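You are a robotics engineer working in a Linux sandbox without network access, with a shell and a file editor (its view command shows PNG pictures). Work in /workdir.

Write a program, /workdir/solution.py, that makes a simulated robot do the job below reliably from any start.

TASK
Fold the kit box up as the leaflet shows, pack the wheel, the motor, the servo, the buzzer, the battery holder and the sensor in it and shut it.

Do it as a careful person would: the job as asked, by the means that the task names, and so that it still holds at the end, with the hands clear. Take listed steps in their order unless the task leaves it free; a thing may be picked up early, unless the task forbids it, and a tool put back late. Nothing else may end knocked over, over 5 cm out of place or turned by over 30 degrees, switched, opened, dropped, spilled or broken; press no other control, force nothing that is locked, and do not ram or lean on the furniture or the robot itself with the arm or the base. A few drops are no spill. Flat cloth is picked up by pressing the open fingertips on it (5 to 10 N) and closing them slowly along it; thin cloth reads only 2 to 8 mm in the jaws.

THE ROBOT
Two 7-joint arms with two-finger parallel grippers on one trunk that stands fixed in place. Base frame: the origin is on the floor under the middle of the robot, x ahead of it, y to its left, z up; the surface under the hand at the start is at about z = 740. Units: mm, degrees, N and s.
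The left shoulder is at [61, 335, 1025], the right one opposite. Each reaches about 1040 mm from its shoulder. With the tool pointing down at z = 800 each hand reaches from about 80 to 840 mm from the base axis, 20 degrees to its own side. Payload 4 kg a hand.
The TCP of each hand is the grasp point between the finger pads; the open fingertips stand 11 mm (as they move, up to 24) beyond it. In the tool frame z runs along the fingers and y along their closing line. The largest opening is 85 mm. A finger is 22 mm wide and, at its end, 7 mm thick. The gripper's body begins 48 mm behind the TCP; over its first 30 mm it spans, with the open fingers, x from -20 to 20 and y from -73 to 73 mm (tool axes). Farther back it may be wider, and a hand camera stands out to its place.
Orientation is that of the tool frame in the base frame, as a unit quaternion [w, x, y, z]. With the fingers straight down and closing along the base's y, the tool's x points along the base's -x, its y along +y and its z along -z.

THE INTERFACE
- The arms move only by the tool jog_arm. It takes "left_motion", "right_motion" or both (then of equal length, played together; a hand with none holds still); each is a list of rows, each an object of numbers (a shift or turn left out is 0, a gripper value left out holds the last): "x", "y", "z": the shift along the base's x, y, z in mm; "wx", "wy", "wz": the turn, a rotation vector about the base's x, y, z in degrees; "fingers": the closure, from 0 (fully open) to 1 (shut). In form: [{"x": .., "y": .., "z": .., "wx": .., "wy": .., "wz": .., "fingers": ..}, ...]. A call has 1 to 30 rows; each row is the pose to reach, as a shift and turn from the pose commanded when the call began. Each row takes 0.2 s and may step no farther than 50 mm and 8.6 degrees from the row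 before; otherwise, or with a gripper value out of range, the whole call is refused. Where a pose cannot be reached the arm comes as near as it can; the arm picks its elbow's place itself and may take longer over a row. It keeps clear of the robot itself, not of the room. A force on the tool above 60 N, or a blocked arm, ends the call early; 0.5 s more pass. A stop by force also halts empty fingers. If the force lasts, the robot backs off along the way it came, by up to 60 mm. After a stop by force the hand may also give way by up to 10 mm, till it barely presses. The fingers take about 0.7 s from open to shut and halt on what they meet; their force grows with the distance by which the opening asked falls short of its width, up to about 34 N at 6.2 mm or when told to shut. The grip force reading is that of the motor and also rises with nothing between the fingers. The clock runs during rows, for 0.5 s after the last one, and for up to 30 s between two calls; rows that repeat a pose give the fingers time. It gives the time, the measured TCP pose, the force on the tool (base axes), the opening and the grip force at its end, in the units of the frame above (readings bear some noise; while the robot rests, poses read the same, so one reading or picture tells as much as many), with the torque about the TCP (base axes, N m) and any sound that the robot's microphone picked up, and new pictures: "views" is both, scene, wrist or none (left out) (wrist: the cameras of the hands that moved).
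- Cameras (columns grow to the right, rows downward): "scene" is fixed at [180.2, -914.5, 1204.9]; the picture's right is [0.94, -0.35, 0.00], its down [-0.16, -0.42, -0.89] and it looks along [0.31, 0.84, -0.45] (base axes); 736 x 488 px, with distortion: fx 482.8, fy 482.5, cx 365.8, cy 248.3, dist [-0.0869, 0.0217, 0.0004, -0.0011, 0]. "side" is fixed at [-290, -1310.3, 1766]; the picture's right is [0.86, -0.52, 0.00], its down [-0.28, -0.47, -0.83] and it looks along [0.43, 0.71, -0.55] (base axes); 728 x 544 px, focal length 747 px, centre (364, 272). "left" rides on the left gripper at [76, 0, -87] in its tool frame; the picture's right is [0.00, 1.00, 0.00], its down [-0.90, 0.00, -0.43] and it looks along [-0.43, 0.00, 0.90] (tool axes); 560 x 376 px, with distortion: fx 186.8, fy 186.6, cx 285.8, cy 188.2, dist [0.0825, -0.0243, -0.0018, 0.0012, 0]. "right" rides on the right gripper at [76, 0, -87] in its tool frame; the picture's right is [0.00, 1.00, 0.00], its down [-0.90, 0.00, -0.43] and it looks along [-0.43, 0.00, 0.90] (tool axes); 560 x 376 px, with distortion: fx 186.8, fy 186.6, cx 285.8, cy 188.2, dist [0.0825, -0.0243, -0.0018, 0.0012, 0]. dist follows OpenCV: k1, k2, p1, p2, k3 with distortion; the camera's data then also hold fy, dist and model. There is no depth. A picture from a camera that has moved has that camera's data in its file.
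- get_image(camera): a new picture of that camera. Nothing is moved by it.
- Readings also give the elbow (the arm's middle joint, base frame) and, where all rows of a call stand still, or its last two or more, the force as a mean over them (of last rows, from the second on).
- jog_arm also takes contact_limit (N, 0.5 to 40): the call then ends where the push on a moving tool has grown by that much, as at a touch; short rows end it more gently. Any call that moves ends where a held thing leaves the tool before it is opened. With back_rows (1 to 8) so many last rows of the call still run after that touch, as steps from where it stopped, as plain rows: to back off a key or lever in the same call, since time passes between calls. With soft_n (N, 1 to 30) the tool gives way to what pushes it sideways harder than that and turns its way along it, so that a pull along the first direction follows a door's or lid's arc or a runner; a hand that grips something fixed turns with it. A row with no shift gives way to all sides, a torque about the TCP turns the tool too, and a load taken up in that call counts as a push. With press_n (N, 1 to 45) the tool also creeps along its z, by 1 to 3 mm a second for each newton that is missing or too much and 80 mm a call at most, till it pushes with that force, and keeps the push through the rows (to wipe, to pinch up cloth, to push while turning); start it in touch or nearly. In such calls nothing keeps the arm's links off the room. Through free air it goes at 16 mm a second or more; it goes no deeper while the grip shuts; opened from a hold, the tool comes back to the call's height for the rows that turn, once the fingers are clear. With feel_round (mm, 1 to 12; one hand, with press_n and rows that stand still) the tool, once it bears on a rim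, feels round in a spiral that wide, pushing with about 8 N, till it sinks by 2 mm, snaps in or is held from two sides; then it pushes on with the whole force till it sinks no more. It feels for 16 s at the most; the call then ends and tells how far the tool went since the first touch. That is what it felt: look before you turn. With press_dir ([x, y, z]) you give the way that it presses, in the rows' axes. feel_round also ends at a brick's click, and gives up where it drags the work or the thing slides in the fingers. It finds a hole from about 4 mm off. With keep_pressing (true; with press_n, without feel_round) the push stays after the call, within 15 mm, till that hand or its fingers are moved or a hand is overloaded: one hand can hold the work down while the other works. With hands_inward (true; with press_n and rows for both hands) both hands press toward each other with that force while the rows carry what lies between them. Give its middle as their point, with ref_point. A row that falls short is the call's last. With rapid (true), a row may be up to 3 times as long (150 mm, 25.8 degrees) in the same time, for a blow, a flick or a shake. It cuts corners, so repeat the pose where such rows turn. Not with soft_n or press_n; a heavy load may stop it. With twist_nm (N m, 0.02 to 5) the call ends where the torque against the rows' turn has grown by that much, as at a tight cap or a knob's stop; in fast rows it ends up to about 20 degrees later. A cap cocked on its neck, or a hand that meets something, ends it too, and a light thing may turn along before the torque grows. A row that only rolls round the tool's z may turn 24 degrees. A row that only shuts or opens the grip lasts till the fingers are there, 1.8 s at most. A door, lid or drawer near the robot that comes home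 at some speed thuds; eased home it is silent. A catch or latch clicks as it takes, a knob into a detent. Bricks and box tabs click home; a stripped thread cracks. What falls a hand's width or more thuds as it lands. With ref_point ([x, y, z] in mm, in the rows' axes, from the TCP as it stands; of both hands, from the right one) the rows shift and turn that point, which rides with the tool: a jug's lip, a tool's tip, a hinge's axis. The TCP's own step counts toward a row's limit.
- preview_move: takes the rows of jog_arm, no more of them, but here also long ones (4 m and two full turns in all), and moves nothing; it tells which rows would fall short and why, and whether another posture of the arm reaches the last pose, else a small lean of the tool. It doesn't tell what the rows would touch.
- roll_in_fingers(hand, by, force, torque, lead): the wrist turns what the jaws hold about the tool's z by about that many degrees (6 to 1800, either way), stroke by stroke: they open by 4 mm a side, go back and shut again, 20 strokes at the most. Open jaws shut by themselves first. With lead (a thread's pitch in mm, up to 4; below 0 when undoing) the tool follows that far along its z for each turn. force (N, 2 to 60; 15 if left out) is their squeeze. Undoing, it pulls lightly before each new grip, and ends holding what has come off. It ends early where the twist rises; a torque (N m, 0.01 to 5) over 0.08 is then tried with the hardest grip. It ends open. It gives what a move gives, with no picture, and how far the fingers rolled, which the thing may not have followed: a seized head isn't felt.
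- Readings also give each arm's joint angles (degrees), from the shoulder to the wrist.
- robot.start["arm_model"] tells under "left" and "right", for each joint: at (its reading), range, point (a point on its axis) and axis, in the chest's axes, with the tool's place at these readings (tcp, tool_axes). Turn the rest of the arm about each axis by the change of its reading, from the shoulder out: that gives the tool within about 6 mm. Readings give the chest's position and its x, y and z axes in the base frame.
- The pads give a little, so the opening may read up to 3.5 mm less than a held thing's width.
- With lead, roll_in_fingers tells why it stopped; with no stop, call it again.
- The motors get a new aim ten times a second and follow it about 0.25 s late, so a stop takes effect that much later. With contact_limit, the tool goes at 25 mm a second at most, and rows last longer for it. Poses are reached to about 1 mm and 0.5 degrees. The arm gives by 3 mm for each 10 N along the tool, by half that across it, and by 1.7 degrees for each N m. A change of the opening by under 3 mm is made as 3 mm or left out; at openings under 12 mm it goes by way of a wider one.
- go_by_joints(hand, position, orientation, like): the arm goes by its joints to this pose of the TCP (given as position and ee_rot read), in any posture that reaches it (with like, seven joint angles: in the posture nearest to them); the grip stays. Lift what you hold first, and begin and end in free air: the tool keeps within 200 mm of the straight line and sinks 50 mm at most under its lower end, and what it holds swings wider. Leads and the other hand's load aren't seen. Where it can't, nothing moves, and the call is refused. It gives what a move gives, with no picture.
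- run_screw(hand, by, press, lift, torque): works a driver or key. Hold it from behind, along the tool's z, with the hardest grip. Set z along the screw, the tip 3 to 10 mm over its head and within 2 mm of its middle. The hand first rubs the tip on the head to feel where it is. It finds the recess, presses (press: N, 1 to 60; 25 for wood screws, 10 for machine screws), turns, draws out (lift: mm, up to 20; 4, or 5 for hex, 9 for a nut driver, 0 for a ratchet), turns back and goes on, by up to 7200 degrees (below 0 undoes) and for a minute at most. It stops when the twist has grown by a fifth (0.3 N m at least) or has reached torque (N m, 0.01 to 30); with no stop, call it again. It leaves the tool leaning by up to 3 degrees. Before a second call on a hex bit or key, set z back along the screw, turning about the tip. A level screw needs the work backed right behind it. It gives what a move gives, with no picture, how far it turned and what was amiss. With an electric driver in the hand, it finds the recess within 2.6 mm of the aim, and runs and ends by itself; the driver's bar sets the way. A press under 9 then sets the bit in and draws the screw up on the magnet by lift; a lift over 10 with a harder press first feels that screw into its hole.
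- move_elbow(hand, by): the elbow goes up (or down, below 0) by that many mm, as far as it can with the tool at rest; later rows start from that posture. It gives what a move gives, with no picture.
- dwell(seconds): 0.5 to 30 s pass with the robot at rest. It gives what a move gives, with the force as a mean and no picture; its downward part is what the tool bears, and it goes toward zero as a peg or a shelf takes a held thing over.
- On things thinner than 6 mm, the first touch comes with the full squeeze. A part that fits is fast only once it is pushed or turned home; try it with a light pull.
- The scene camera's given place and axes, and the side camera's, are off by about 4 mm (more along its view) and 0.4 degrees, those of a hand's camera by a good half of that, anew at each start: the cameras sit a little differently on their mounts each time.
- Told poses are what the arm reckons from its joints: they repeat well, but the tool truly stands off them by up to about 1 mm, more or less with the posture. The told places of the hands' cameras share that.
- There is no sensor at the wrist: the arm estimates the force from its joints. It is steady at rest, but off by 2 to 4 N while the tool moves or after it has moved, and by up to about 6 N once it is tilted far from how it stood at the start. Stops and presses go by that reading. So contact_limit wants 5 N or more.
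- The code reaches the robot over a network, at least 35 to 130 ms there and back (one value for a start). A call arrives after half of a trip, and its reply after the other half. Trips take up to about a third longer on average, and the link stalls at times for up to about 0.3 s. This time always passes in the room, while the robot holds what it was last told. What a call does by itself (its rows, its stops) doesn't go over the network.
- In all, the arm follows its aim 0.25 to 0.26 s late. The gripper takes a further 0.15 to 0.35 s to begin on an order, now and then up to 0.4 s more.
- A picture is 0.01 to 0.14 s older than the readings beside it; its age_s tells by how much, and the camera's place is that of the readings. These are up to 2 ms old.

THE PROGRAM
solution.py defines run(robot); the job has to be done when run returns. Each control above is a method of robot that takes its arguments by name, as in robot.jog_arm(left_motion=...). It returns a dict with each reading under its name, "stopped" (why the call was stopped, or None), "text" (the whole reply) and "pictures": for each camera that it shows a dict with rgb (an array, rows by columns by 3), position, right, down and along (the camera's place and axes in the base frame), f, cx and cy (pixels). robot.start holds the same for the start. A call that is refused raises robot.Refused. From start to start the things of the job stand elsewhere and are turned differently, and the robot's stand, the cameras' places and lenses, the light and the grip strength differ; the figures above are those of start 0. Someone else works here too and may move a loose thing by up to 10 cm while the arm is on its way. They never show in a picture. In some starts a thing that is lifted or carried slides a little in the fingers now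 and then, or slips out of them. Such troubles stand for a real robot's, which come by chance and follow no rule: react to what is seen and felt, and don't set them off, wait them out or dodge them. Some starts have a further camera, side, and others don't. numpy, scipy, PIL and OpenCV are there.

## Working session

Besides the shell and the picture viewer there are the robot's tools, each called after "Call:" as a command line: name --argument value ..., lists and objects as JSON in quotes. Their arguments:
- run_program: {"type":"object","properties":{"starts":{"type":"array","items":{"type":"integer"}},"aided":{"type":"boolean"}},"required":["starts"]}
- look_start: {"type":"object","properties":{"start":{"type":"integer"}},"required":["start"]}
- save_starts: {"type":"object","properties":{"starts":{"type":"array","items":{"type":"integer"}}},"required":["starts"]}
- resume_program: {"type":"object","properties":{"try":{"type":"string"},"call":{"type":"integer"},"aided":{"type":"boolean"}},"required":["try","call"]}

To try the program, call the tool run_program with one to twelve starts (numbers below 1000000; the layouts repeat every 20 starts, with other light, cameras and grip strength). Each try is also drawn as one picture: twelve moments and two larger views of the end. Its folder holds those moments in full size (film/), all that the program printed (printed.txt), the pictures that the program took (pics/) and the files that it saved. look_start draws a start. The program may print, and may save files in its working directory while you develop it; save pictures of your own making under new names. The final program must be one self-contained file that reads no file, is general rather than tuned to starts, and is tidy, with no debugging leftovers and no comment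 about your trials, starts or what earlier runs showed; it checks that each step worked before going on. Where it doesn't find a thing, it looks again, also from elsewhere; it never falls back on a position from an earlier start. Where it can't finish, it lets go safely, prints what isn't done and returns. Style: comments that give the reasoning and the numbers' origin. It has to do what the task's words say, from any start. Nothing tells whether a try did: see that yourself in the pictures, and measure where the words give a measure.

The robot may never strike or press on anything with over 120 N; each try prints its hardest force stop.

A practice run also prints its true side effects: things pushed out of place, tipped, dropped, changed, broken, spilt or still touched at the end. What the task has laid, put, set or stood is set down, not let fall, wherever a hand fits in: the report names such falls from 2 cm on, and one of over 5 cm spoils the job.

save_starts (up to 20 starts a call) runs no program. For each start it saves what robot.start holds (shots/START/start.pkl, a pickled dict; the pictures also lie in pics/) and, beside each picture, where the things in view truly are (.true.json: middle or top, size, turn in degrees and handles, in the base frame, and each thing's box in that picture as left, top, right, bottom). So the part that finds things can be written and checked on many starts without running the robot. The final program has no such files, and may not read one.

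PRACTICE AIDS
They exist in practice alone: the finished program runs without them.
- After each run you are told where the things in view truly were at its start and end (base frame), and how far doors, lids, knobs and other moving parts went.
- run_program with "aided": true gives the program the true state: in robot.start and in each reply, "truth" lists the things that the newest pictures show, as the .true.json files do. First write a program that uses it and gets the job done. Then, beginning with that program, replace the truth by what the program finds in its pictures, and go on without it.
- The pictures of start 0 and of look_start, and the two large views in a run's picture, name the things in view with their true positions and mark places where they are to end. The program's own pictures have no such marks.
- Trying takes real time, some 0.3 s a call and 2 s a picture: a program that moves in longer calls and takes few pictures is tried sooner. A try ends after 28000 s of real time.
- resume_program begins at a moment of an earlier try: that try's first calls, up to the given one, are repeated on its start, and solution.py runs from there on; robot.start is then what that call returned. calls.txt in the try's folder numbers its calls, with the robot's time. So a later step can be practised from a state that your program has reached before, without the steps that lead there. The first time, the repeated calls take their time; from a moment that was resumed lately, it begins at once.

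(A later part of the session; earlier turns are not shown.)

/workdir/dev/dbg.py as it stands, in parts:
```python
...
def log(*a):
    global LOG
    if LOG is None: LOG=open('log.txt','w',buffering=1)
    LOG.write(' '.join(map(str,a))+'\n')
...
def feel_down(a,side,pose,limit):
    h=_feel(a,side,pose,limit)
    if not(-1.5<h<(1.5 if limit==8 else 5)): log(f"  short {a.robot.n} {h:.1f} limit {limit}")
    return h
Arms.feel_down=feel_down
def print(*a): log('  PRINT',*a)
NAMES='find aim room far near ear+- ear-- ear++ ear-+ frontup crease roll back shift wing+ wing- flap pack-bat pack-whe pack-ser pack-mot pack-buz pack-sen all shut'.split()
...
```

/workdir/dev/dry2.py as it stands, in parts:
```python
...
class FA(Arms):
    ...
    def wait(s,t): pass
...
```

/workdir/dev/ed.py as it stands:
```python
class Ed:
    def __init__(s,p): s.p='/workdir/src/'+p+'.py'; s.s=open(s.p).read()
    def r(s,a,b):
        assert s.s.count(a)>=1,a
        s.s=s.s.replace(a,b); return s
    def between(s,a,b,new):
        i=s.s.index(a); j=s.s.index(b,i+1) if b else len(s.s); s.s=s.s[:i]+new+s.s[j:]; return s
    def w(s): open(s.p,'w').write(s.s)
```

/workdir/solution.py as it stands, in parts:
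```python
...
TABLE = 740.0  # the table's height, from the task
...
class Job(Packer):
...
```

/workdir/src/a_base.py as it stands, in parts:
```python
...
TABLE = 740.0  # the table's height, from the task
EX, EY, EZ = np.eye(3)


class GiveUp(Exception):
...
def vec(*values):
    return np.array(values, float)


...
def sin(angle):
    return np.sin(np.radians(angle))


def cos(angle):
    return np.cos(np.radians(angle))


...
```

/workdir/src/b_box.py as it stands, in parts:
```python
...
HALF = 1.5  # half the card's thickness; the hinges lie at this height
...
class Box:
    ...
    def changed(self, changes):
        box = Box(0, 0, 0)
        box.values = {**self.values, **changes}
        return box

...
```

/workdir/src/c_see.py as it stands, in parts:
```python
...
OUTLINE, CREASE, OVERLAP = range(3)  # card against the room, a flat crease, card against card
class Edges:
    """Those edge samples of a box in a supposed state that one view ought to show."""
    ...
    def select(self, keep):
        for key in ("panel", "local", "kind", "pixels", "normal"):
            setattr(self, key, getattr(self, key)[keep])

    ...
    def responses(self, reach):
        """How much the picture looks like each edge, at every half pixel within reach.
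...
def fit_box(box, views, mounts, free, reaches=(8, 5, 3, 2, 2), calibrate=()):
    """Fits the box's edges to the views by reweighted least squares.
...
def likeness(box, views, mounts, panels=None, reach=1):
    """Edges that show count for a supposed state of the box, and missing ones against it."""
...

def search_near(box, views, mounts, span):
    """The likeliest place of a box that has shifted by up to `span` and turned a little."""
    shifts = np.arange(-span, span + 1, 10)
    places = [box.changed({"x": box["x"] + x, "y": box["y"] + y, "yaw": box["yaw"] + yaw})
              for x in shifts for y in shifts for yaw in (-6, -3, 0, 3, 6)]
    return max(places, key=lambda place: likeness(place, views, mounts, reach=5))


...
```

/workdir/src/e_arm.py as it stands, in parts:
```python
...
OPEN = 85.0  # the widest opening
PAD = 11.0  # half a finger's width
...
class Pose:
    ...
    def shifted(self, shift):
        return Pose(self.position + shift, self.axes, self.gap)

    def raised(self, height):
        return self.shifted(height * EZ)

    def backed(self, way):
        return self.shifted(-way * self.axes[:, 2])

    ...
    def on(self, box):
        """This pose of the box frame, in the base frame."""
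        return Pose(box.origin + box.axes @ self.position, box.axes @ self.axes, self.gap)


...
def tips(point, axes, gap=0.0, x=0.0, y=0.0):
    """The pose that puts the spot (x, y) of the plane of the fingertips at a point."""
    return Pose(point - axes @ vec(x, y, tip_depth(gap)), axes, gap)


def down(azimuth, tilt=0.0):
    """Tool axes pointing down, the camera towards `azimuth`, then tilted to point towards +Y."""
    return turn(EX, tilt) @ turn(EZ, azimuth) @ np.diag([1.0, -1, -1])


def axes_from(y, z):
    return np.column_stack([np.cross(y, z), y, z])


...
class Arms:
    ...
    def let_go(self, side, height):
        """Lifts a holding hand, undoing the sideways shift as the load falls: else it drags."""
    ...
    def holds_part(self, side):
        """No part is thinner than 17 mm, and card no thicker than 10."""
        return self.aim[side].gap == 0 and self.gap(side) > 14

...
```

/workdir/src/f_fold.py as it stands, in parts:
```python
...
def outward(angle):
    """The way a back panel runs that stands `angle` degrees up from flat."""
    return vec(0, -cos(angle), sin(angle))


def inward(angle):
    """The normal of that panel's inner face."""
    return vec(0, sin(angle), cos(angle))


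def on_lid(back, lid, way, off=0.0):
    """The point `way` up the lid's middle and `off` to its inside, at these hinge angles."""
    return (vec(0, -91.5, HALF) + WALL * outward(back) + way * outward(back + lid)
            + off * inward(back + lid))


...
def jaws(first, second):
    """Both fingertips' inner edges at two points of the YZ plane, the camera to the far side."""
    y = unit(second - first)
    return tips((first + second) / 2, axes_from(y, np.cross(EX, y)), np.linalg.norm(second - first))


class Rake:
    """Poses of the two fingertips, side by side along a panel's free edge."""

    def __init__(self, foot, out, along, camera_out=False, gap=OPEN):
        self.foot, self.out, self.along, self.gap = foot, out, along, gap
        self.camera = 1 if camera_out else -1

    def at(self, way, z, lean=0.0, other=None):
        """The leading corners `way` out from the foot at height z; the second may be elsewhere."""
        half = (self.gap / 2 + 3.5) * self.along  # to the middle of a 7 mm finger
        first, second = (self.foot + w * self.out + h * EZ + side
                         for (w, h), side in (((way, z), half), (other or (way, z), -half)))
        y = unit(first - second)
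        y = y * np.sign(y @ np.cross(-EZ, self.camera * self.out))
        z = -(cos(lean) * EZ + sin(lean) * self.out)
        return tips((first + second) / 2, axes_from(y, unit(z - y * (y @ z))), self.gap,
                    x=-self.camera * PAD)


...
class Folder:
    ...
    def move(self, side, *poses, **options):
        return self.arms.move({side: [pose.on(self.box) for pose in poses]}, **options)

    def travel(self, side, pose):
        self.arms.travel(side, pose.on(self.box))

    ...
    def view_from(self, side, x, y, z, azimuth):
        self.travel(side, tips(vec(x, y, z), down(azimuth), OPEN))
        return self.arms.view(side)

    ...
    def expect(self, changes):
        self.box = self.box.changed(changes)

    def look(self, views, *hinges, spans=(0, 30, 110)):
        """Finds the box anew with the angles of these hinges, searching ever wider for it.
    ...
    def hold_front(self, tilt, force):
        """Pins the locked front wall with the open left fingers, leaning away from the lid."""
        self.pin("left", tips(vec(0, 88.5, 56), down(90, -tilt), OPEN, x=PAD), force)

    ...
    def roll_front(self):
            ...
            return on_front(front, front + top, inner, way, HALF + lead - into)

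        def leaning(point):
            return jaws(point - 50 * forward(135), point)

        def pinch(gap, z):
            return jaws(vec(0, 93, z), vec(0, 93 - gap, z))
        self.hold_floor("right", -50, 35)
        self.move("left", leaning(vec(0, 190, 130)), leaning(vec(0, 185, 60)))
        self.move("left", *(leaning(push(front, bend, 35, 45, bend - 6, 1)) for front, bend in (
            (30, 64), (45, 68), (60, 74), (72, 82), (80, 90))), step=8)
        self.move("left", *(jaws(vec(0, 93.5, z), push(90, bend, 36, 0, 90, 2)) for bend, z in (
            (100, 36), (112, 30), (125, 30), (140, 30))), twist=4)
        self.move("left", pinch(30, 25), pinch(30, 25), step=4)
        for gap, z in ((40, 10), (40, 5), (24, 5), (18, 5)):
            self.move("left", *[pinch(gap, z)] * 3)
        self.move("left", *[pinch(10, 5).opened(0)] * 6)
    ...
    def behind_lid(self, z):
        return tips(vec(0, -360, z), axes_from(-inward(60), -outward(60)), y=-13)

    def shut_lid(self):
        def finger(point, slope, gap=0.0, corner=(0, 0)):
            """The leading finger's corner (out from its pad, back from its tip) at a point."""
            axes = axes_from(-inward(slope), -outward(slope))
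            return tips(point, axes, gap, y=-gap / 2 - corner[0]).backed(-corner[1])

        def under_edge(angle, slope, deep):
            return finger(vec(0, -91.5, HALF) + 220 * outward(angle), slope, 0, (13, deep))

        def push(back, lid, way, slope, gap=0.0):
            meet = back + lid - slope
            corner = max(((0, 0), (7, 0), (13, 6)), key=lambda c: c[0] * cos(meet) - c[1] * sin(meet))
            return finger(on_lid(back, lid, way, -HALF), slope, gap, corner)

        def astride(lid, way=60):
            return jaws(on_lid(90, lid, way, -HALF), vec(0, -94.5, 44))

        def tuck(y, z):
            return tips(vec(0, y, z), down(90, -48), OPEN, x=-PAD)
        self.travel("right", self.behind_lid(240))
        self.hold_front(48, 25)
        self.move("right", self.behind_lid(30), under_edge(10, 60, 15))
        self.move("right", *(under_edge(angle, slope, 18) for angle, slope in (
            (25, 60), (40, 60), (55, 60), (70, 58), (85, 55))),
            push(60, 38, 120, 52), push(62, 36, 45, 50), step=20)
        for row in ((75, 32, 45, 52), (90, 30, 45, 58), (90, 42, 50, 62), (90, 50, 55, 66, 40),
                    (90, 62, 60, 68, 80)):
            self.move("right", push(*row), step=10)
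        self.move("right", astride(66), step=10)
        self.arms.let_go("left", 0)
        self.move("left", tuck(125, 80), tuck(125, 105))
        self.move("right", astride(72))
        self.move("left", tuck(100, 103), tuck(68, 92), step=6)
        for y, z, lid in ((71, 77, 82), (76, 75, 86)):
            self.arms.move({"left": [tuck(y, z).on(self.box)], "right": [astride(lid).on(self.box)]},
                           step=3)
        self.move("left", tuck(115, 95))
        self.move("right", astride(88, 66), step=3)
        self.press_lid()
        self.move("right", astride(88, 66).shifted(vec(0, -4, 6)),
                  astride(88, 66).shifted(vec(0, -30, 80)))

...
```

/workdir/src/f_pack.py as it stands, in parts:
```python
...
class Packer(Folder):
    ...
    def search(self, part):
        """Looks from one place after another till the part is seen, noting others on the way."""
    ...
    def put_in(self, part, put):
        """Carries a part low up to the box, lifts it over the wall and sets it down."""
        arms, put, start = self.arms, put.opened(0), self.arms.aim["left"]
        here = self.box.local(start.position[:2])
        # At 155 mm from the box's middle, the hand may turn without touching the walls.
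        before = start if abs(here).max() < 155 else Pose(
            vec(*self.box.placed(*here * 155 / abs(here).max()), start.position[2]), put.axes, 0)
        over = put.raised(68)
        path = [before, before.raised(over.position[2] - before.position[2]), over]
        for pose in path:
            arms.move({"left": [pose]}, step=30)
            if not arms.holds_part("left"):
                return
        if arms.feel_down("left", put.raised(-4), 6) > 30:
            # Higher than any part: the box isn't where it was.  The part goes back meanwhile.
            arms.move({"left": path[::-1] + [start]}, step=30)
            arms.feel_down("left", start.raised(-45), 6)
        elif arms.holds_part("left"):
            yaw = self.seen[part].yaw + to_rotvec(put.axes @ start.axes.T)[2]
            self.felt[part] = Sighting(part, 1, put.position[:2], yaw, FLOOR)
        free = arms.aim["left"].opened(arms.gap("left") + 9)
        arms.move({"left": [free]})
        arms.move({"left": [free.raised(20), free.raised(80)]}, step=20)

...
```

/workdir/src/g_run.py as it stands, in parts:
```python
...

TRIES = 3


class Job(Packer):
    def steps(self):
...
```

```bash
cd /workdir && python3 - <<'P'
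import sys; sys.path.insert(0,'dev')
from ed import Ed
e=Ed('f_fold')
e.between('    def shut_lid(self):',None,'''    def shut_lid(self):
        self.travel("right", self.behind_lid(240))
        if self.box["back"] < 70:
            self.swing_lid_over()
        else:
            self.travel("left", tucking(125, 170))
            self.move("right", astride_lid(66).shifted(vec(0, -30, 80)),
                      astride_lid(66).shifted(vec(0, -15, 0)))
        for _ in range(TRIES):
            self.tuck_flap()
            if self.press_lid():
                break
        self.move("right", astride_lid(88, 66).shifted(vec(0, -4, 6)),
                  astride_lid(88, 66).shifted(vec(0, -30, 80)))

    def swing_lid_over(self):
        """Pushes lid and back wall up from behind, and ends with a finger on each."""
        def finger(point, slope, gap=0.0, corner=(0, 0)):
            """The leading finger's corner (out from its pad, back from its tip) at a point."""
            axes = axes_from(-inward(slope), -outward(slope))
            return tips(point, axes, gap, y=-gap / 2 - corner[0]).backed(-corner[1])

        def under_edge(angle, slope, deep):
            return finger(vec(0, -91.5, HALF) + 220 * outward(angle), slope, 0, (13, deep))

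        def push(back, lid, way, slope, gap=0.0):
            meet = back + lid - slope
            corner = max(((0, 0), (7, 0), (13, 6)), key=lambda c: c[0] * cos(meet) - c[1] * sin(meet))
            return finger(on_lid(back, lid, way, -HALF), slope, gap, corner)
        self.hold_front(48, 25)
        self.move("right", self.behind_lid(30), under_edge(10, 60, 15))
        self.move("right", *(under_edge(angle, slope, 18) for angle, slope in (
            (25, 60), (40, 60), (55, 60), (70, 58), (85, 55))),
            push(60, 38, 120, 52), push(62, 36, 45, 50), step=20)
        for row in ((75, 32, 45, 52), (90, 30, 45, 58), (90, 42, 50, 62), (90, 50, 55, 66, 40),
                    (90, 62, 60, 68, 80)):
            self.move("right", push(*row), step=10)
        self.move("right", astride_lid(66), step=10)
        self.arms.let_go("left", 0)
        self.move("left", tucking(125, 80))

    def tuck_flap(self):
        """Holds the flap bent 15 degrees past square while the lid brings its edge into the box.

        Bent just square, the edge would come down on the wall's top.
        """
        self.move("left", tucking(125, 125))
        self.move("right", astride_lid(72), step=10)
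        self.move("left", tucking(100, 103), tucking(68, 92), step=6)
        for y, z, lid in ((71, 77, 82), (76, 75, 86)):
            self.arms.move({"left": [tucking(y, z).on(self.box)],
                            "right": [astride_lid(lid).on(self.box)]}, step=3)
        self.move("left", tucking(115, 95))
        self.move("right", astride_lid(88, 66), step=3)

    def press_lid(self):
        """Presses the lid home; that takes about 3 N, unless the flap is caught."""
        def on_top(z):
            return tips(vec(0, 72, z), down(90, -25), OPEN, x=PAD)
        self.move("left", tucking(115, 115), on_top(110))
        home = self.arms.feel_down("left", on_top(54).on(self.box), 14) < 6
        self.arms.wait(1)
        self.move("left", on_top(130))
        return home

    def is_shut(self):
        """A lid that stands up hides the far side's top edge, one that lies back the back wall's."""
        self.travel("right", self.behind_lid(240))
        view = self.view_from("left", -90, -20, 170, 90)
        self.expect({"back": 88, "lid": 92, "flap": 87})
        self.box, *_ = fit_box(self.box, [view], self.mounts, {"x": 5, "y": 5, "yaw": 2})
        if all(outline_found(self.box, view, self.mounts["left"], panels) > 0.7
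               for panels in ([("side", 1)], ["back", "lid"])):
            return True
        self.box = max((self.box.changed({"back": back, "lid": lid})
                        for back in range(16, 89, 4) for lid in range(24, 85, 4)),
                       key=lambda box: likeness(box, [view], self.mounts, reach=2))
        return False


''')
e.r('''class Rake:''','''def astride_lid(lid, way=60):
    """One fingertip behind the upright back wall, the other `way` up the lid at this angle."""
    return jaws(on_lid(90, lid, way, -HALF), vec(0, -94.5, 44))


def tucking(y, z):
    """The upper corners of the open fingertips at this place before the flap.

    Leaning by 48 degrees, the fingers pass between the lid's edge and the wall's top.
    """
    return tips(vec(0, y, z), down(90, -48), OPEN, x=-PAD)


class Rake:''')
e.r('''        self.move("left", leaning(vec(0, 190, 130)), leaning(vec(0, 185, 60)))''','''        self.travel("left", leaning(vec(0, 190, 130)))
        self.move("left", leaning(vec(0, 185, 60)))''')
e.w()
e=Ed('c_see')
e.r('''def search_near(''','''def outline_found(box, view, mount, panels):
    """The share of these panels' outline against the room that the view shows where supposed."""
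    edges = Edges(box, view, mount, panels)
    edges.select(edges.kind == OUTLINE)
    return (edges.responses(2).max(1) > 0.5).mean() if len(edges.kind) else 0.0


def search_near(''').w()
e=Ed('g_run'); e.r('TRIES = 3\n\n\n','\n').w()
e=Ed('a_base'); e.r('EX, EY, EZ = np.eye(3)\n','EX, EY, EZ = np.eye(3)\nTRIES = 3  # for each step\n').w()
e=Ed('f_pack')
e.r('''        if arms.feel_down("left", put.raised(-4), 6) > 30:
''','''        short = arms.feel_down("left", put.raised(-4), 6)
        if not arms.holds_part("left"):
            return
        if short > 30:
''').r('''        elif arms.holds_part("left"):
            yaw =''','''        else:
            yaw =''').w()
s=open('dev/dbg.py').read()
s=s.replace("def print(*a)",'''_of=outline_found
def outline_found(box,view,mount,panels):
    q=_of(box,view,mount,panels); log(f"  outline {SPY.n} {panels} {q:.2f}",{k:round(SPY.T.get(k,-1)) for k in('back','lid','flap')})
    with open('shut.pkl','ab') as f: pickle.dump((box.values,mount,view.picture),f)
    return q
def print(*a)''')
open('dev/dbg.py','w').write(s)
P
./mkd '' shut 061_start0 shut
```

```text
resume at call 466
```

Call:
resume_program --try "061_start0" --call 466 --aided true

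```text
start 0: the program ran to its end; ended at 1163 s after 113 calls; force stops 0; side effects: none; picture: runs/065_start0/film.png
truly, at the start (base frame, mm): kit box middle [449.0, -160.0, 741.0], turned 172.0 degrees; wheel middle [654.0, 232.0, 758.0], turned -114.0 degrees; kit box inside top [449.0, -162.0, 743.0], turned 172.0 degrees; motor middle [569.0, 266.0, 760.0], turned -22.0 degrees; servo middle [537.0, 194.0, 759.0], turned -27.0 degrees; buzzer middle [620.0, 155.0, 758.0], turned -29.0 degrees; battery holder middle [481.0, 305.0, 758.0], turned -26.0 degrees; sensor middle [449.0, 231.0, 758.0], turned -21.0 degrees; kit box right front ear middle [343.0, -28.0, 741.0], turned to -0.0 degrees (shut 90.0, open 0.0); kit box front wall middle [465.0, -43.0, 741.0], turned to -0.0 degrees (shut 90.0, open 0.0); kit box wall top middle [469.0, -14.0, 741.0], turned to -0.0 degrees (shut 90.0, open 0.0); goods board middle [545.0, 233.0, 744.0], turned -114.0 degrees; kit box right side middle [327.0, -144.0, 741.0], turned to 0.0 degrees (shut 90.0, open 0.0); kit box inner wall middle [473.0, 16.0, 741.0], turned to -0.0 degrees (shut 90.0, open 0.0); kit box left front ear middle [586.0, -60.0, 741.0], turned to -0.0 degrees (shut 90.0, open 0.0); kit box right back ear middle [311.0, -261.0, 741.0], turned to 0.0 degrees (shut 90.0, open 0.0)
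truly, at the end (base frame, mm): kit box middle [457.0, -197.0, 741.0], turned 179.0 degrees; kit box right lid wing middle [365.0, -199.0, 773.0], turned to 91.5 degrees (shut 90.0, open 0.0); kit box right side middle [360.0, -195.0, 768.0], turned to 89.4 degrees (shut 90.0, open 0.0); kit box lid middle [457.0, -204.0, 794.0], turned to 93.0 degrees (shut 90.0, open 0.0); kit box right back ear middle [388.0, -284.0, 768.0], turned to 89.5 degrees (shut 90.0, open 0.0); kit box wall top middle [458.0, -108.0, 795.0], turned to 90.5 degrees (shut 90.0, open 0.0); kit box back wall middle [455.0, -289.0, 768.0], turned to 87.6 degrees (shut 90.0, open 0.0); kit box lid flap middle [458.0, -116.0, 770.0], turned to 86.8 degrees (shut 90.0, open 0.0); kit box inner wall middle [458.0, -112.0, 768.0], turned to 88.8 degrees (shut 90.0, open 0.0); kit box front wall middle [458.0, -105.0, 768.0], turned to 89.5 degrees (shut 90.0, open 0.0); kit box left lid wing middle [549.0, -202.0, 773.0], turned to 88.0 degrees (shut 90.0, open 0.0); kit box left side middle [553.0, -198.0, 768.0], turned to 89.5 degrees (shut 90.0, open 0.0)
truly, parts that move: kit box right front ear turns from 90 (shut) to 0 (open) degrees: -0 at the start, -0 to -0 on the way, -0 at the end; kit box front wall turns from 90 (shut) to 0 (open) degrees: -0 at the start, -0 to 90.5 on the way, 89.5 at the end; kit box wall top turns from 90 (shut) to 0 (open) degrees: -0 at the start, -0 to 90.5 on the way, 90.5 at the end; kit box right side turns from 90 (shut) to 0 (open) degrees: 0 at the start, 0 to 89.4 on the way, 89.4 at the end; kit box inner wall turns from 90 (shut) to 0 (open) degrees: -0 at the start, -0 to 89.1 on the way, 88.8 at the end; kit box left front ear turns from 90 (shut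) to 0 (open) degrees: -0 at the start, -0 to 90.1 on the way, 89.6 at the end; kit box right back ear turns from 90 (shut) to 0 (open) degrees: 0 at the start, 0 to 90 on the way, 89.5 at the end; kit box left back ear turns from 90 (shut) to 0 (open) degrees: 85.8 at the start, 85.8 to 90 on the way, 89.5 at the end
```

```bash
cd /workdir && ./lg 170 | tail -26
```

```text
    515 jog e205 l[1,1,24]g86 r[0,0,-1]g40 back=90 lid=48
    518 jog e205 l[1,1,25]g86 r[-1,0,0]g80 lid=60
    521 jog e205 l[1,1,24]g86 r[-2,1,0]g68 lid=64
    524 jog e205 l[2,-1,1]g85 r[-4,0,1]g69 flap=57 lid=63
    527 jog e235 l[3,-2,3]g85 r[-3,0,-1]g68 ear+-=90 lid=64
    530 jog e242 l[2,0,2]g85 r[-3,0,-1]g68
    533 jog e242 l[2,0,2]g85 r[0,2,0]g68 lid=69
    536 jog e207 l[3,4,3]g85 r[0,-2,1]g67 flap=106 back=86 lid=74
    539 jog e205 l[3,2,0]g85 r[-2,-2,8]g67 lid=80
    542 jog e208 l[2,2,0]g85 r[-1,-4,7]g66 flap=92 lid=83
  STOP 543 stopped in row 1 (right hand): the held thing left the tool; the commanded pose is now the measured one
    545 jog e233 l[2,-1,2]g85 r[-1,1,-2]g75 lid=87
    548 jog e234 l[2,-2,2]g85 r[-1,1,-1]g66
    551 jog e234 l[2,-2,2]g85 r[-2,-1,2]g71 lid=89
    554 jog e102 l[2,-1,2]g85 r[-1,0,0]g71
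    557 jog e89 l[1,0,4]g85 r[-1,0,-1]g71 flap=87 lid=93
    560 dwe e89 l[0,0,4]g85 r[-1,0,-1]g71
    563 jog e109 l[2,-2,1]g85 r[-1,0,-1]g71 wing+=88
    566 jog e109 l[2,-1,2]g85 r[1,0,-2]g70
    569 go_ e109 l[2,-1,2]g85 r[0,1,-2]g71
    572 jog e109 l[2,-1,2]g85 r[0,1,-3]g0
    575 go_ e52 l[1,-1,1]g85 r[0,1,-3]g0
    578 jog e53 l[2,-1,2]g85 r[0,1,-3]g0
  outline 579 [('side', 1)] 1.00 {'back': 88, 'lid': 93, 'flap': 87}
  outline 579 ['back', 'lid'] 1.00 {'back': 88, 'lid': 93, 'flap': 87}
# finished 579 1162.2 94
```

```bash
cd /workdir && ./mkd '' shut 061_start0 shut && cat >> solution.py <<'P'
_t=Job.tuck_flap; BAD=[3]
def bad(self):
    if not BAD[0]: return _t(self)
    BAD[0]-=1
    self.move("left", tucking(125, 125))
    self.move("right", astride_lid(72), step=10)
    self.move("left", tucking(100, 103), tucking(76, 92), step=6)
    for y, z, lid in ((81, 75, 81), (82, 74, 85)):
        self.arms.move({"left": [tucking(y, z).on(self.box)], "right": [astride_lid(lid).on(self.box)]}, step=3)
    self.move("left", tucking(115, 95))
    self.move("right", astride_lid(88, 66), step=3)
Job.tuck_flap=bad
P
```

```text
resume at call 466
```

Call:
resume_program --try "061_start0" --call 466 --aided true

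```text
start 0: the program ran to its end; ended at 1280 s after 268 calls; force stops 0; side effects: none; picture: runs/066_start0/film.png
truly, at the start (base frame, mm): kit box middle [449.0, -160.0, 741.0], turned 172.0 degrees; wheel middle [654.0, 232.0, 758.0], turned -114.0 degrees; kit box inside top [449.0, -162.0, 743.0], turned 172.0 degrees; motor middle [569.0, 266.0, 760.0], turned -22.0 degrees; servo middle [537.0, 194.0, 759.0], turned -27.0 degrees; buzzer middle [620.0, 155.0, 758.0], turned -29.0 degrees; battery holder middle [481.0, 305.0, 758.0], turned -26.0 degrees; sensor middle [449.0, 231.0, 758.0], turned -21.0 degrees; kit box right front ear middle [343.0, -28.0, 741.0], turned to -0.0 degrees (shut 90.0, open 0.0); kit box front wall middle [465.0, -43.0, 741.0], turned to -0.0 degrees (shut 90.0, open 0.0); kit box wall top middle [469.0, -14.0, 741.0], turned to -0.0 degrees (shut 90.0, open 0.0); goods board middle [545.0, 233.0, 744.0], turned -114.0 degrees; kit box right side middle [327.0, -144.0, 741.0], turned to 0.0 degrees (shut 90.0, open 0.0); kit box inner wall middle [473.0, 16.0, 741.0], turned to -0.0 degrees (shut 90.0, open 0.0); kit box left front ear middle [586.0, -60.0, 741.0], turned to -0.0 degrees (shut 90.0, open 0.0); kit box right back ear middle [311.0, -261.0, 741.0], turned to 0.0 degrees (shut 90.0, open 0.0)
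truly, at the end (base frame, mm): kit box middle [448.0, -208.0, 741.0], turned -179.0 degrees; kit box lid flap middle [447.0, -136.0, 888.0], turned to 22.2 degrees (shut 90.0, open 0.0); kit box right lid wing middle [357.0, -219.0, 824.0], turned to 91.2 degrees (shut 90.0, open 0.0); kit box lid middle [448.0, -231.0, 839.0], turned to 64.8 degrees (shut 90.0, open 0.0); kit box right side middle [351.0, -209.0, 768.0], turned to 89.2 degrees (shut 90.0, open 0.0); kit box right back ear middle [382.0, -297.0, 768.0], turned to 89.2 degrees (shut 90.0, open 0.0); kit box wall top middle [447.0, -119.0, 794.0], turned to 90.6 degrees (shut 90.0, open 0.0); kit box left lid wing middle [541.0, -216.0, 824.0], turned to 87.5 degrees (shut 90.0, open 0.0); kit box back wall middle [449.0, -302.0, 768.0], turned to 83.8 degrees (shut 90.0, open 0.0); kit box inner wall middle [447.0, -123.0, 768.0], turned to 88.6 degrees (shut 90.0, open 0.0); kit box front wall middle [446.0, -116.0, 768.0], turned to 89.5 degrees (shut 90.0, open 0.0); kit box left side middle [545.0, -206.0, 768.0], turned to 89.4 degrees (shut 90.0, open 0.0)
truly, parts that move: kit box right front ear turns from 90 (shut) to 0 (open) degrees: -0 at the start, -0 to 89.6 on the way, 89.6 at the end; kit box front wall turns from 90 (shut) to 0 (open) degrees: -0 at the start, -0 to 90.5 on the way, 89.5 at the end; kit box wall top turns from 90 (shut) to 0 (open) degrees: -0 at the start, -0 to 90.6 on the way, 90.6 at the end; kit box right side turns from 90 (shut) to 0 (open) degrees: 0 at the start, 0 to 89.3 on the way, 89.2 at the end; kit box inner wall turns from 90 (shut) to 0 (open) degrees: -0 at the start, -0 to 89.1 on the way, 88.6 at the end; kit box left front ear turns from 90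 (shut) to 0 (open) degrees: -0 at the start, -0 to 90.1 on the way, 89.6 at the end; kit box right back ear turns from 90 (shut) to 0 (open) degrees: 0 at the start, 0 to 90 on the way, 89.2 at the end; kit box left back ear turns from 90 (shut) to 0 (open) degrees: 85.8 at the start, 85.8 to 90 on the way, 89.5 at the end
```

```bash
cd /workdir && ./lg 150 | sed -n '24,200p'
```

```text
    527 jog e237 l[2,-2,2]g85 r[-3,1,1]g68 ear+-=90 lid=64
    530 jog e243 l[2,0,2]g85 r[-2,1,0]g68
    533 jog e244 l[2,-1,2]g85 r[1,1,1]g68 lid=70
    536 jog e213 l[2,3,4]g85 r[0,-1,1]g68 flap=88 back=86 lid=75
  STOP 537 stopped in row 6 (right hand): the held thing left the tool; the commanded pose is now the measured one
    539 jog e214 l[3,0,4]g85 r[-1,-1,1]g67 flap=84 lid=79
    542 jog e215 l[2,2,8]g85 r[-2,-3,8]g68
    545 jog e215 l[2,1,8]g85 r[-3,-6,9]g68
  STOP 546 stopped in row 1 (right hand): the held thing left the tool; the commanded pose is now the measured one
    548 jog e236 l[2,-3,2]g85 r[-2,-1,1]g64 y=-195 flap=58 back=90 lid=83
    551 jog e236 l[2,-2,2]g85 r[-1,-1,0]g64
    554 jog e236 l[3,-2,2]g85 r[-1,0,2]g71 y=-191 flap=50 lid=85
    557 jog e103 l[2,-2,1]g85 r[-1,0,2]g71
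    560 jog e91 l[-1,-2,10]g86 r[0,1,-1]g71 flap=7 back=88 lid=91
  short 560 5.1 limit 14
    563 dwe e91 l[0,-2,10]g85 r[0,0,-1]g71 flap=3
    566 jog e109 l[2,-2,1]g85 r[0,0,0]g71 flap=24 back=89 lid=87
    569 jog e109 l[2,-2,2]g85 r[-2,0,-2]g71 flap=25 back=85 lid=70 wing+=88
    572 go_ e110 l[2,-2,2]g85 r[0,1,-2]g71
    575 jog e110 l[2,-2,1]g85 r[-1,1,-2]g0
    578 go_ e53 l[1,0,1]g85 r[-1,2,-2]g0 x=448 y=-202 lid=67
    581 jog e54 l[1,0,1]g85 r[-1,2,-2]g0
  outline 582 [('side', 1)] 0.24 {'back': 84, 'lid': 67, 'flap': 26}
  CHECK FAILED 582
    585 go_ e54 l[1,0,1]g85 r[0,1,-2]g0
    588 jog e54 l[1,0,1]g85 r[0,1,-3]g0
    591 go_ e248 l[2,-1,3]g85 r[0,2,-3]g0
    594 jog e248 l[2,0,2]g85 r[0,2,-3]g0
    597 jog e248 l[3,0,2]g85 r[0,0,-2]g68
    600 jog e241 l[3,-2,3]g85 r[0,0,-1]g68
    603 jog e241 l[3,-2,2]g85 r[-1,0,0]g68 y=-197 back=86 lid=74
    606 jog e206 l[3,5,4]g85 r[0,-2,-1]g67 y=-206 flap=76 lid=76
  STOP 607 stopped in row 6 (right hand): the held thing left the tool; the commanded pose is now the measured one
    609 jog e205 l[3,0,3]g85 r[-1,-2,-2]g66 flap=57 lid=84
    612 jog e205 l[3,2,3]g85 r[0,-4,-1]g66
    615 jog e204 l[3,0,3]g85 r[1,-1,-2]g66 flap=50 lid=85
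    618 jog e228 l[2,-2,2]g85 r[-1,-1,0]g66 flap=36
    621 jog e228 l[2,-2,2]g85 r[0,1,-1]g71 flap=32 back=90 lid=86
    624 jog e99 l[1,0,1]g85 r[-1,1,0]g71
    627 jog e88 l[1,-1,9]g85 r[-1,1,-2]g71 flap=2 back=88 lid=90
    630 dwe e88 l[1,-1,8]g85 r[-1,1,-1]g71
    633 jog e106 l[1,-1,2]g85 r[-1,0,-1]g71 flap=20 lid=88
    636 jog e107 l[1,-1,2]g85 r[-1,0,-2]g71 flap=23 back=85 lid=70
    639 go_ e107 l[2,-1,2]g85 r[0,4,-2]g71
    642 jog e107 l[2,-1,1]g85 r[0,2,-2]g0
    645 go_ e49 l[1,0,2]g85 r[0,2,-2]g0 y=-205 lid=66
    648 jog e47 l[2,0,1]g85 r[0,2,-2]g0
  outline 649 [('side', 1)] 0.20 {'back': 84, 'lid': 65, 'flap': 23}
  CHECK FAILED 649
    652 go_ e47 l[2,0,1]g85 r[-1,2,-3]g0 ear-+=90
    655 jog e47 l[1,0,1]g85 r[0,1,-2]g0
    658 go_ e241 l[0,-2,3]g85 r[0,2,-2]g0
    661 jog e241 l[1,-1,3]g85 r[0,2,-2]g0
    664 jog e241 l[1,-1,3]g85 r[0,1,-1]g69
    667 jog e234 l[1,-1,2]g85 r[0,0,-1]g69
    670 jog e233 l[1,-1,2]g85 r[0,-1,-1]g69 y=-203 back=87 lid=72
    673 jog e201 l[2,4,3]g85 r[-1,-4,-2]g67 y=-211 flap=72 back=86 lid=76
  STOP 674 stopped in row 4 (right hand): the held thing left the tool; the commanded pose is now the measured one
    676 jog e201 l[2,1,3]g85 r[-1,-2,-2]g66 flap=61 lid=80
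    679 jog e200 l[2,4,3]g85 r[0,-4,-2]g66 y=-209 flap=59 lid=84
    682 jog e199 l[2,0,3]g85 r[2,-2,-1]g66 flap=47 back=89 lid=85
    685 jog e222 l[1,-2,1]g85 r[2,-1,0]g65 flap=33
    688 jog e222 l[1,-2,1]g85 r[0,-2,-1]g70 back=90 lid=86
    691 jog e96 l[1,-1,1]g85 r[0,-1,-1]g70
    694 jog e84 l[1,-3,9]g85 r[0,-2,-2]g70 flap=4 back=89 lid=90
    697 dwe e84 l[1,-3,9]g85 r[0,-1,-2]g70 flap=2
    700 jog e103 l[1,-2,1]g85 r[0,-2,-1]g70 flap=20 lid=88
    703 jog e103 l[0,-1,1]g85 r[0,1,-2]g70 flap=22 back=85 lid=70
    706 go_ e103 l[0,-1,1]g85 r[0,2,-2]g70
    709 jog e103 l[0,-1,1]g85 r[0,1,-2]g0
    712 go_ e44 l[1,-2,2]g85 r[0,1,-2]g0 lid=65
    715 jog e44 l[1,-1,2]g85 r[0,1,-2]g0
  outline 716 [('side', 1)] 0.20 {'back': 84, 'lid': 65, 'flap': 22}
  CHECK FAILED 716
FAIL it hasn't worked in 3 tries
  gap 716 85.2
    719 jog e44 l[1,-1,2]g85 r[0,1,-2]g0
    722 jog e49 l[1,-1,0]g85 r[0,0,-2]g0
    725 jog e49 l[0,-1,0]g85 r[0,1,-2]g0
  gap 725 0.0
    728 jog e49 l[0,-1,0]g85 r[0,1,-2]g12
    731 jog e49 l[1,-1,0]g85 r[0,0,-2]g12
    734 jog e49 l[1,-1,0]g85 r[0,0,-2]g12
```

```bash
cd /workdir && cat > dev/off.py <<'P'
_t=Job.tuck_flap
def off(self):
    self.expect({'y':self.box['y']+OFF[0],'z':TABLE+OFF[1]}); _t(self); self.expect({'z':TABLE})
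Job.tuck_flap=off
P
./mkd '' shut 061_start0 shut && cat dev/off.py >> solution.py && echo "OFF=(4,1.5)" >> solution.py
```

```text
resume at call 466
```

Call:
resume_program --try "061_start0" --call 466 --aided true

```text
start 0: the program ran to its end; ended at 1162 s after 116 calls; force stops 0; side effects: none; picture: runs/067_start0/film.png
truly, at the start (base frame, mm): kit box middle [449.0, -160.0, 741.0], turned 172.0 degrees; wheel middle [654.0, 232.0, 758.0], turned -114.0 degrees; kit box inside top [449.0, -162.0, 743.0], turned 172.0 degrees; motor middle [569.0, 266.0, 760.0], turned -22.0 degrees; servo middle [537.0, 194.0, 759.0], turned -27.0 degrees; buzzer middle [620.0, 155.0, 758.0], turned -29.0 degrees; battery holder middle [481.0, 305.0, 758.0], turned -26.0 degrees; sensor middle [449.0, 231.0, 758.0], turned -21.0 degrees; kit box right front ear middle [343.0, -28.0, 741.0], turned to -0.0 degrees (shut 90.0, open 0.0); kit box front wall middle [465.0, -43.0, 741.0], turned to -0.0 degrees (shut 90.0, open 0.0); kit box wall top middle [469.0, -14.0, 741.0], turned to -0.0 degrees (shut 90.0, open 0.0); goods board middle [545.0, 233.0, 744.0], turned -114.0 degrees; kit box right side middle [327.0, -144.0, 741.0], turned to 0.0 degrees (shut 90.0, open 0.0); kit box inner wall middle [473.0, 16.0, 741.0], turned to -0.0 degrees (shut 90.0, open 0.0); kit box left front ear middle [586.0, -60.0, 741.0], turned to -0.0 degrees (shut 90.0, open 0.0); kit box right back ear middle [311.0, -261.0, 741.0], turned to 0.0 degrees (shut 90.0, open 0.0)
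truly, at the end (base frame, mm): kit box middle [457.0, -193.0, 741.0], turned 179.0 degrees; kit box right lid wing middle [366.0, -196.0, 773.0], turned to 91.5 degrees (shut 90.0, open 0.0); kit box right side middle [361.0, -192.0, 768.0], turned to 89.4 degrees (shut 90.0, open 0.0); kit box lid middle [457.0, -200.0, 794.0], turned to 92.8 degrees (shut 90.0, open 0.0); kit box right back ear middle [389.0, -281.0, 768.0], turned to 89.5 degrees (shut 90.0, open 0.0); kit box right front ear middle [391.0, -104.0, 768.0], turned to 89.6 degrees (shut 90.0, open 0.0); kit box wall top middle [459.0, -104.0, 795.0], turned to 90.5 degrees (shut 90.0, open 0.0); kit box back wall middle [456.0, -286.0, 768.0], turned to 87.6 degrees (shut 90.0, open 0.0); kit box lid flap middle [459.0, -113.0, 771.0], turned to 86.9 degrees (shut 90.0, open 0.0); kit box inner wall middle [459.0, -108.0, 768.0], turned to 88.7 degrees (shut 90.0, open 0.0); kit box front wall middle [459.0, -101.0, 768.0], turned to 89.5 degrees (shut 90.0, open 0.0); kit box left lid wing middle [550.0, -198.0, 773.0], turned to 88.0 degrees (shut 90.0, open 0.0); kit box left side middle [554.0, -194.0, 768.0], turned to 89.5 degrees (shut 90.0, open 0.0)
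truly, parts that move: kit box right front ear turns from 90 (shut) to 0 (open) degrees: -0 at the start, -0 to 89.6 on the way, 89.6 at the end; kit box front wall turns from 90 (shut) to 0 (open) degrees: -0 at the start, -0 to 90.5 on the way, 89.5 at the end; kit box wall top turns from 90 (shut) to 0 (open) degrees: -0 at the start, -0 to 90.5 on the way, 90.5 at the end; kit box right side turns from 90 (shut) to 0 (open) degrees: 0 at the start, 0 to 89.4 on the way, 89.4 at the end; kit box inner wall turns from 90 (shut) to 0 (open) degrees: -0 at the start, -0 to 89.1 on the way, 88.7 at the end; kit box left front ear turns from 90 (shut) to 0 (open) degrees: -0 at the start, -0 to 90.1 on the way, 89.6 at the end; kit box right back ear turns from 90 (shut) to 0 (open) degrees: 0 at the start, 0 to 90 on the way, 89.5 at the end; kit box left back ear turns from 90 (shut) to 0 (open) degrees: 85.8 at the start, 85.8 to 90 on the way, 89.5 at the end
```

```bash
cd /workdir && ./lg 150 | sed -n '24,36p;$p'; grep outline runs/067*/log.txt; sed -i 's/OFF=(4,1.5)/OFF=(-4,-1.5)/' solution.py
```

```text
    527 jog e235 l[3,-2,2]g85 r[-3,0,-1]g68 ear+-=90 lid=64
    530 jog e245 l[3,0,1]g85 r[-3,0,-1]g68
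    533 jog e245 l[3,0,1]g85 r[-2,0,-1]g68 y=-193 lid=68
    536 jog e210 l[3,4,1]g85 r[-4,-2,1]g67 flap=103 back=86 lid=73
  STOP 537 stopped in row 5 (right hand): the held thing left the tool; the commanded pose is now the measured one
    539 jog e209 l[2,2,3]g85 r[-1,-2,-1]g66 y=-196 flap=99 lid=78
    542 jog e208 l[2,3,1]g85 r[-2,-4,3]g68 flap=107 back=88
    545 jog e210 l[2,2,0]g85 r[-2,-4,8]g66 flap=95 lid=80
  STOP 546 stopped in row 1 (right hand): the held thing left the tool; the commanded pose is now the measured one
    548 jog e235 l[2,-2,2]g85 r[0,0,0]g65 back=90 lid=82
    551 jog e236 l[2,-2,1]g85 r[0,0,0]g65
    554 jog e236 l[2,-2,2]g85 r[-1,-1,2]g71 y=-193 flap=91 back=87 lid=86
    557 jog e104 l[2,-1,2]g85 r[0,0,0]g71
# finished 582 1162.1 114
  outline 582 [('side', 1)] 1.00 {'back': 88, 'lid': 93, 'flap': 87}
  outline 582 ['back', 'lid'] 1.00 {'back': 88, 'lid': 93, 'flap': 87}
```

Call:
resume_program --try "061_start0" --call 466 --aided true

```text
start 0: the program ran to its end; ended at 1160 s after 113 calls; force stops 0; side effects: none; picture: runs/068_start0/film.png
truly, at the start (base frame, mm): kit box middle [449.0, -160.0, 741.0], turned 172.0 degrees; wheel middle [654.0, 232.0, 758.0], turned -114.0 degrees; kit box inside top [449.0, -162.0, 743.0], turned 172.0 degrees; motor middle [569.0, 266.0, 760.0], turned -22.0 degrees; servo middle [537.0, 194.0, 759.0], turned -27.0 degrees; buzzer middle [620.0, 155.0, 758.0], turned -29.0 degrees; battery holder middle [481.0, 305.0, 758.0], turned -26.0 degrees; sensor middle [449.0, 231.0, 758.0], turned -21.0 degrees; kit box right front ear middle [343.0, -28.0, 741.0], turned to -0.0 degrees (shut 90.0, open 0.0); kit box front wall middle [465.0, -43.0,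 741.0], turned to -0.0 degrees (shut 90.0, open 0.0); kit box wall top middle [469.0, -14.0, 741.0], turned to -0.0 degrees (shut 90.0, open 0.0); goods board middle [545.0, 233.0, 744.0], turned -114.0 degrees; kit box right side middle [327.0, -144.0, 741.0], turned to 0.0 degrees (shut 90.0, open 0.0); kit box inner wall middle [473.0, 16.0, 741.0], turned to -0.0 degrees (shut 90.0, open 0.0); kit box left front ear middle [586.0, -60.0, 741.0], turned to -0.0 degrees (shut 90.0, open 0.0); kit box right back ear middle [311.0, -261.0, 741.0], turned to 0.0 degrees (shut 90.0, open 0.0)
truly, at the end (base frame, mm): kit box middle [457.0, -201.0, 741.0], turned 179.0 degrees; kit box right lid wing middle [366.0, -204.0, 773.0], turned to 91.4 degrees (shut 90.0, open 0.0); kit box right side middle [361.0, -200.0, 768.0], turned to 89.4 degrees (shut 90.0, open 0.0); kit box lid middle [457.0, -208.0, 794.0], turned to 92.9 degrees (shut 90.0, open 0.0); kit box right back ear middle [389.0, -289.0, 768.0], turned to 89.5 degrees (shut 90.0, open 0.0); kit box right front ear middle [391.0, -112.0, 768.0], turned to 89.6 degrees (shut 90.0, open 0.0); kit box wall top middle [458.0, -113.0, 794.0], turned to 90.6 degrees (shut 90.0, open 0.0); kit box back wall middle [457.0, -294.0, 768.0], turned to 87.6 degrees (shut 90.0, open 0.0); kit box lid flap middle [458.0, -121.0, 771.0], turned to 86.9 degrees (shut 90.0, open 0.0); kit box inner wall middle [458.0, -116.0, 768.0], turned to 88.6 degrees (shut 90.0, open 0.0); kit box front wall middle [458.0, -109.0, 768.0], turned to 89.5 degrees (shut 90.0, open 0.0); kit box left lid wing middle [550.0, -206.0, 773.0], turned to 88.0 degrees (shut 90.0, open 0.0); kit box left side middle [554.0, -202.0, 768.0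], turned to 89.5 degrees (shut 90.0, open 0.0)
truly, parts that move: kit box right front ear turns from 90 (shut) to 0 (open) degrees: -0 at the start, -0 to 89.6 on the way, 89.6 at the end; kit box front wall turns from 90 (shut) to 0 (open) degrees: -0 at the start, -0 to 90.5 on the way, 89.5 at the end; kit box wall top turns from 90 (shut) to 0 (open) degrees: -0 at the start, -0 to 90.6 on the way, 90.6 at the end; kit box right side turns from 90 (shut) to 0 (open) degrees: 0 at the start, 0 to 89.4 on the way, 89.4 at the end; kit box inner wall turns from 90 (shut) to 0 (open) degrees: -0 at the start, -0 to 89.1 on the way, 88.6 at the end; kit box left front ear turns from 90 (shut) to 0 (open) degrees: -0 at the start, -0 to 90.1 on the way, 89.6 at the end; kit box right back ear turns from 90 (shut) to 0 (open) degrees: 0 at the start, 0 to 90 on the way, 89.5 at the end; kit box left back ear turns from 90 (shut) to 0 (open) degrees: 85.8 at the start, 85.8 to 90 on the way, 89.5 at the end
```

```bash
cd /workdir && ./lg 150 | sed -n '24,36p;$p'; grep outline runs/068*/log.txt
```

```text
    527 jog e236 l[3,-2,1]g85 r[-2,-1,0]g68 ear+-=90
    530 jog e241 l[3,0,2]g85 r[-2,-1,0]g68
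    533 jog e241 l[3,0,2]g85 r[0,1,0]g68 lid=70
    536 jog e206 l[2,4,4]g85 r[-1,-2,1]g67 y=-202 flap=104 back=86 lid=75
    539 jog e205 l[2,2,2]g85 r[0,-2,6]g67 lid=81
    542 jog e207 l[2,0,2]g85 r[-2,-4,6]g66 flap=92 lid=84
  STOP 543 stopped in row 1 (right hand): the held thing left the tool; the commanded pose is now the measured one
    545 jog e233 l[3,-2,2]g85 r[0,-2,0]g65 back=89 lid=86
    548 jog e233 l[2,-2,2]g85 r[0,-1,-2]g64
    551 jog e233 l[2,-2,2]g85 r[-1,1,1]g71 flap=90 lid=89
    554 jog e100 l[2,0,2]g85 r[-1,2,0]g71
    557 jog e88 l[1,-2,4]g85 r[0,2,-2]g71 flap=87 lid=93
    560 dwe e88 l[1,-2,3]g85 r[0,2,-2]g71
# finished 579 1160.0 115
  outline 579 [('side', 1)] 1.00 {'back': 88, 'lid': 93, 'flap': 87}
  outline 579 ['back', 'lid'] 1.00 {'back': 88, 'lid': 93, 'flap': 87}
```

```bash
cd /workdir && python3 - <<'P'
import sys; sys.path.insert(0,'dev')
from ed import Ed
e=Ed('f_fold')
e.r("((71, 77, 82), (76, 75, 86))","((71, 77, 84), (76, 75, 88))")
e.r('''        self.expect({"back": 88, "lid": 92, "flap": 87})
        self.box, *_ = fit_box(self.box, [view], self.mounts, {"x": 5, "y": 5, "yaw": 2})
        if all(outline_found(self.box, view,''','''        self.expect({"back": 88, "lid": 92, "flap": 87})
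        shut, *_ = fit_box(self.box, [view], self.mounts, {"x": 5, "y": 5, "yaw": 2})
        if all(outline_found(shut, view,''')
e.r('''key=lambda box: likeness(box, [view], self.mounts, reach=2))
        return False''','''key=lambda box: likeness(box, [view], self.mounts, reach=2))
        self.look([view], spans=(0,))
        return False''')
e.w()
s=open('sm').read()
s=s.replace("        elif 'hardest press' in l: show=False\n","        elif 'hardest press' in l: show=False\n        elif l.startswith('  outline'): show=float(re.search(r'\\] ([\\d.]+)',l).group(1))<.9\n")
s=s.replace(" or step=='shut'","").replace("any(abs(a-b)>9 for a,b in pairs)","any(abs(a-b)>9 and not(b>150 or b in range(55,60)) for a,b in pairs)")
open('sm','w').write(s)
P
./mkd
```

```text
(no output)
```

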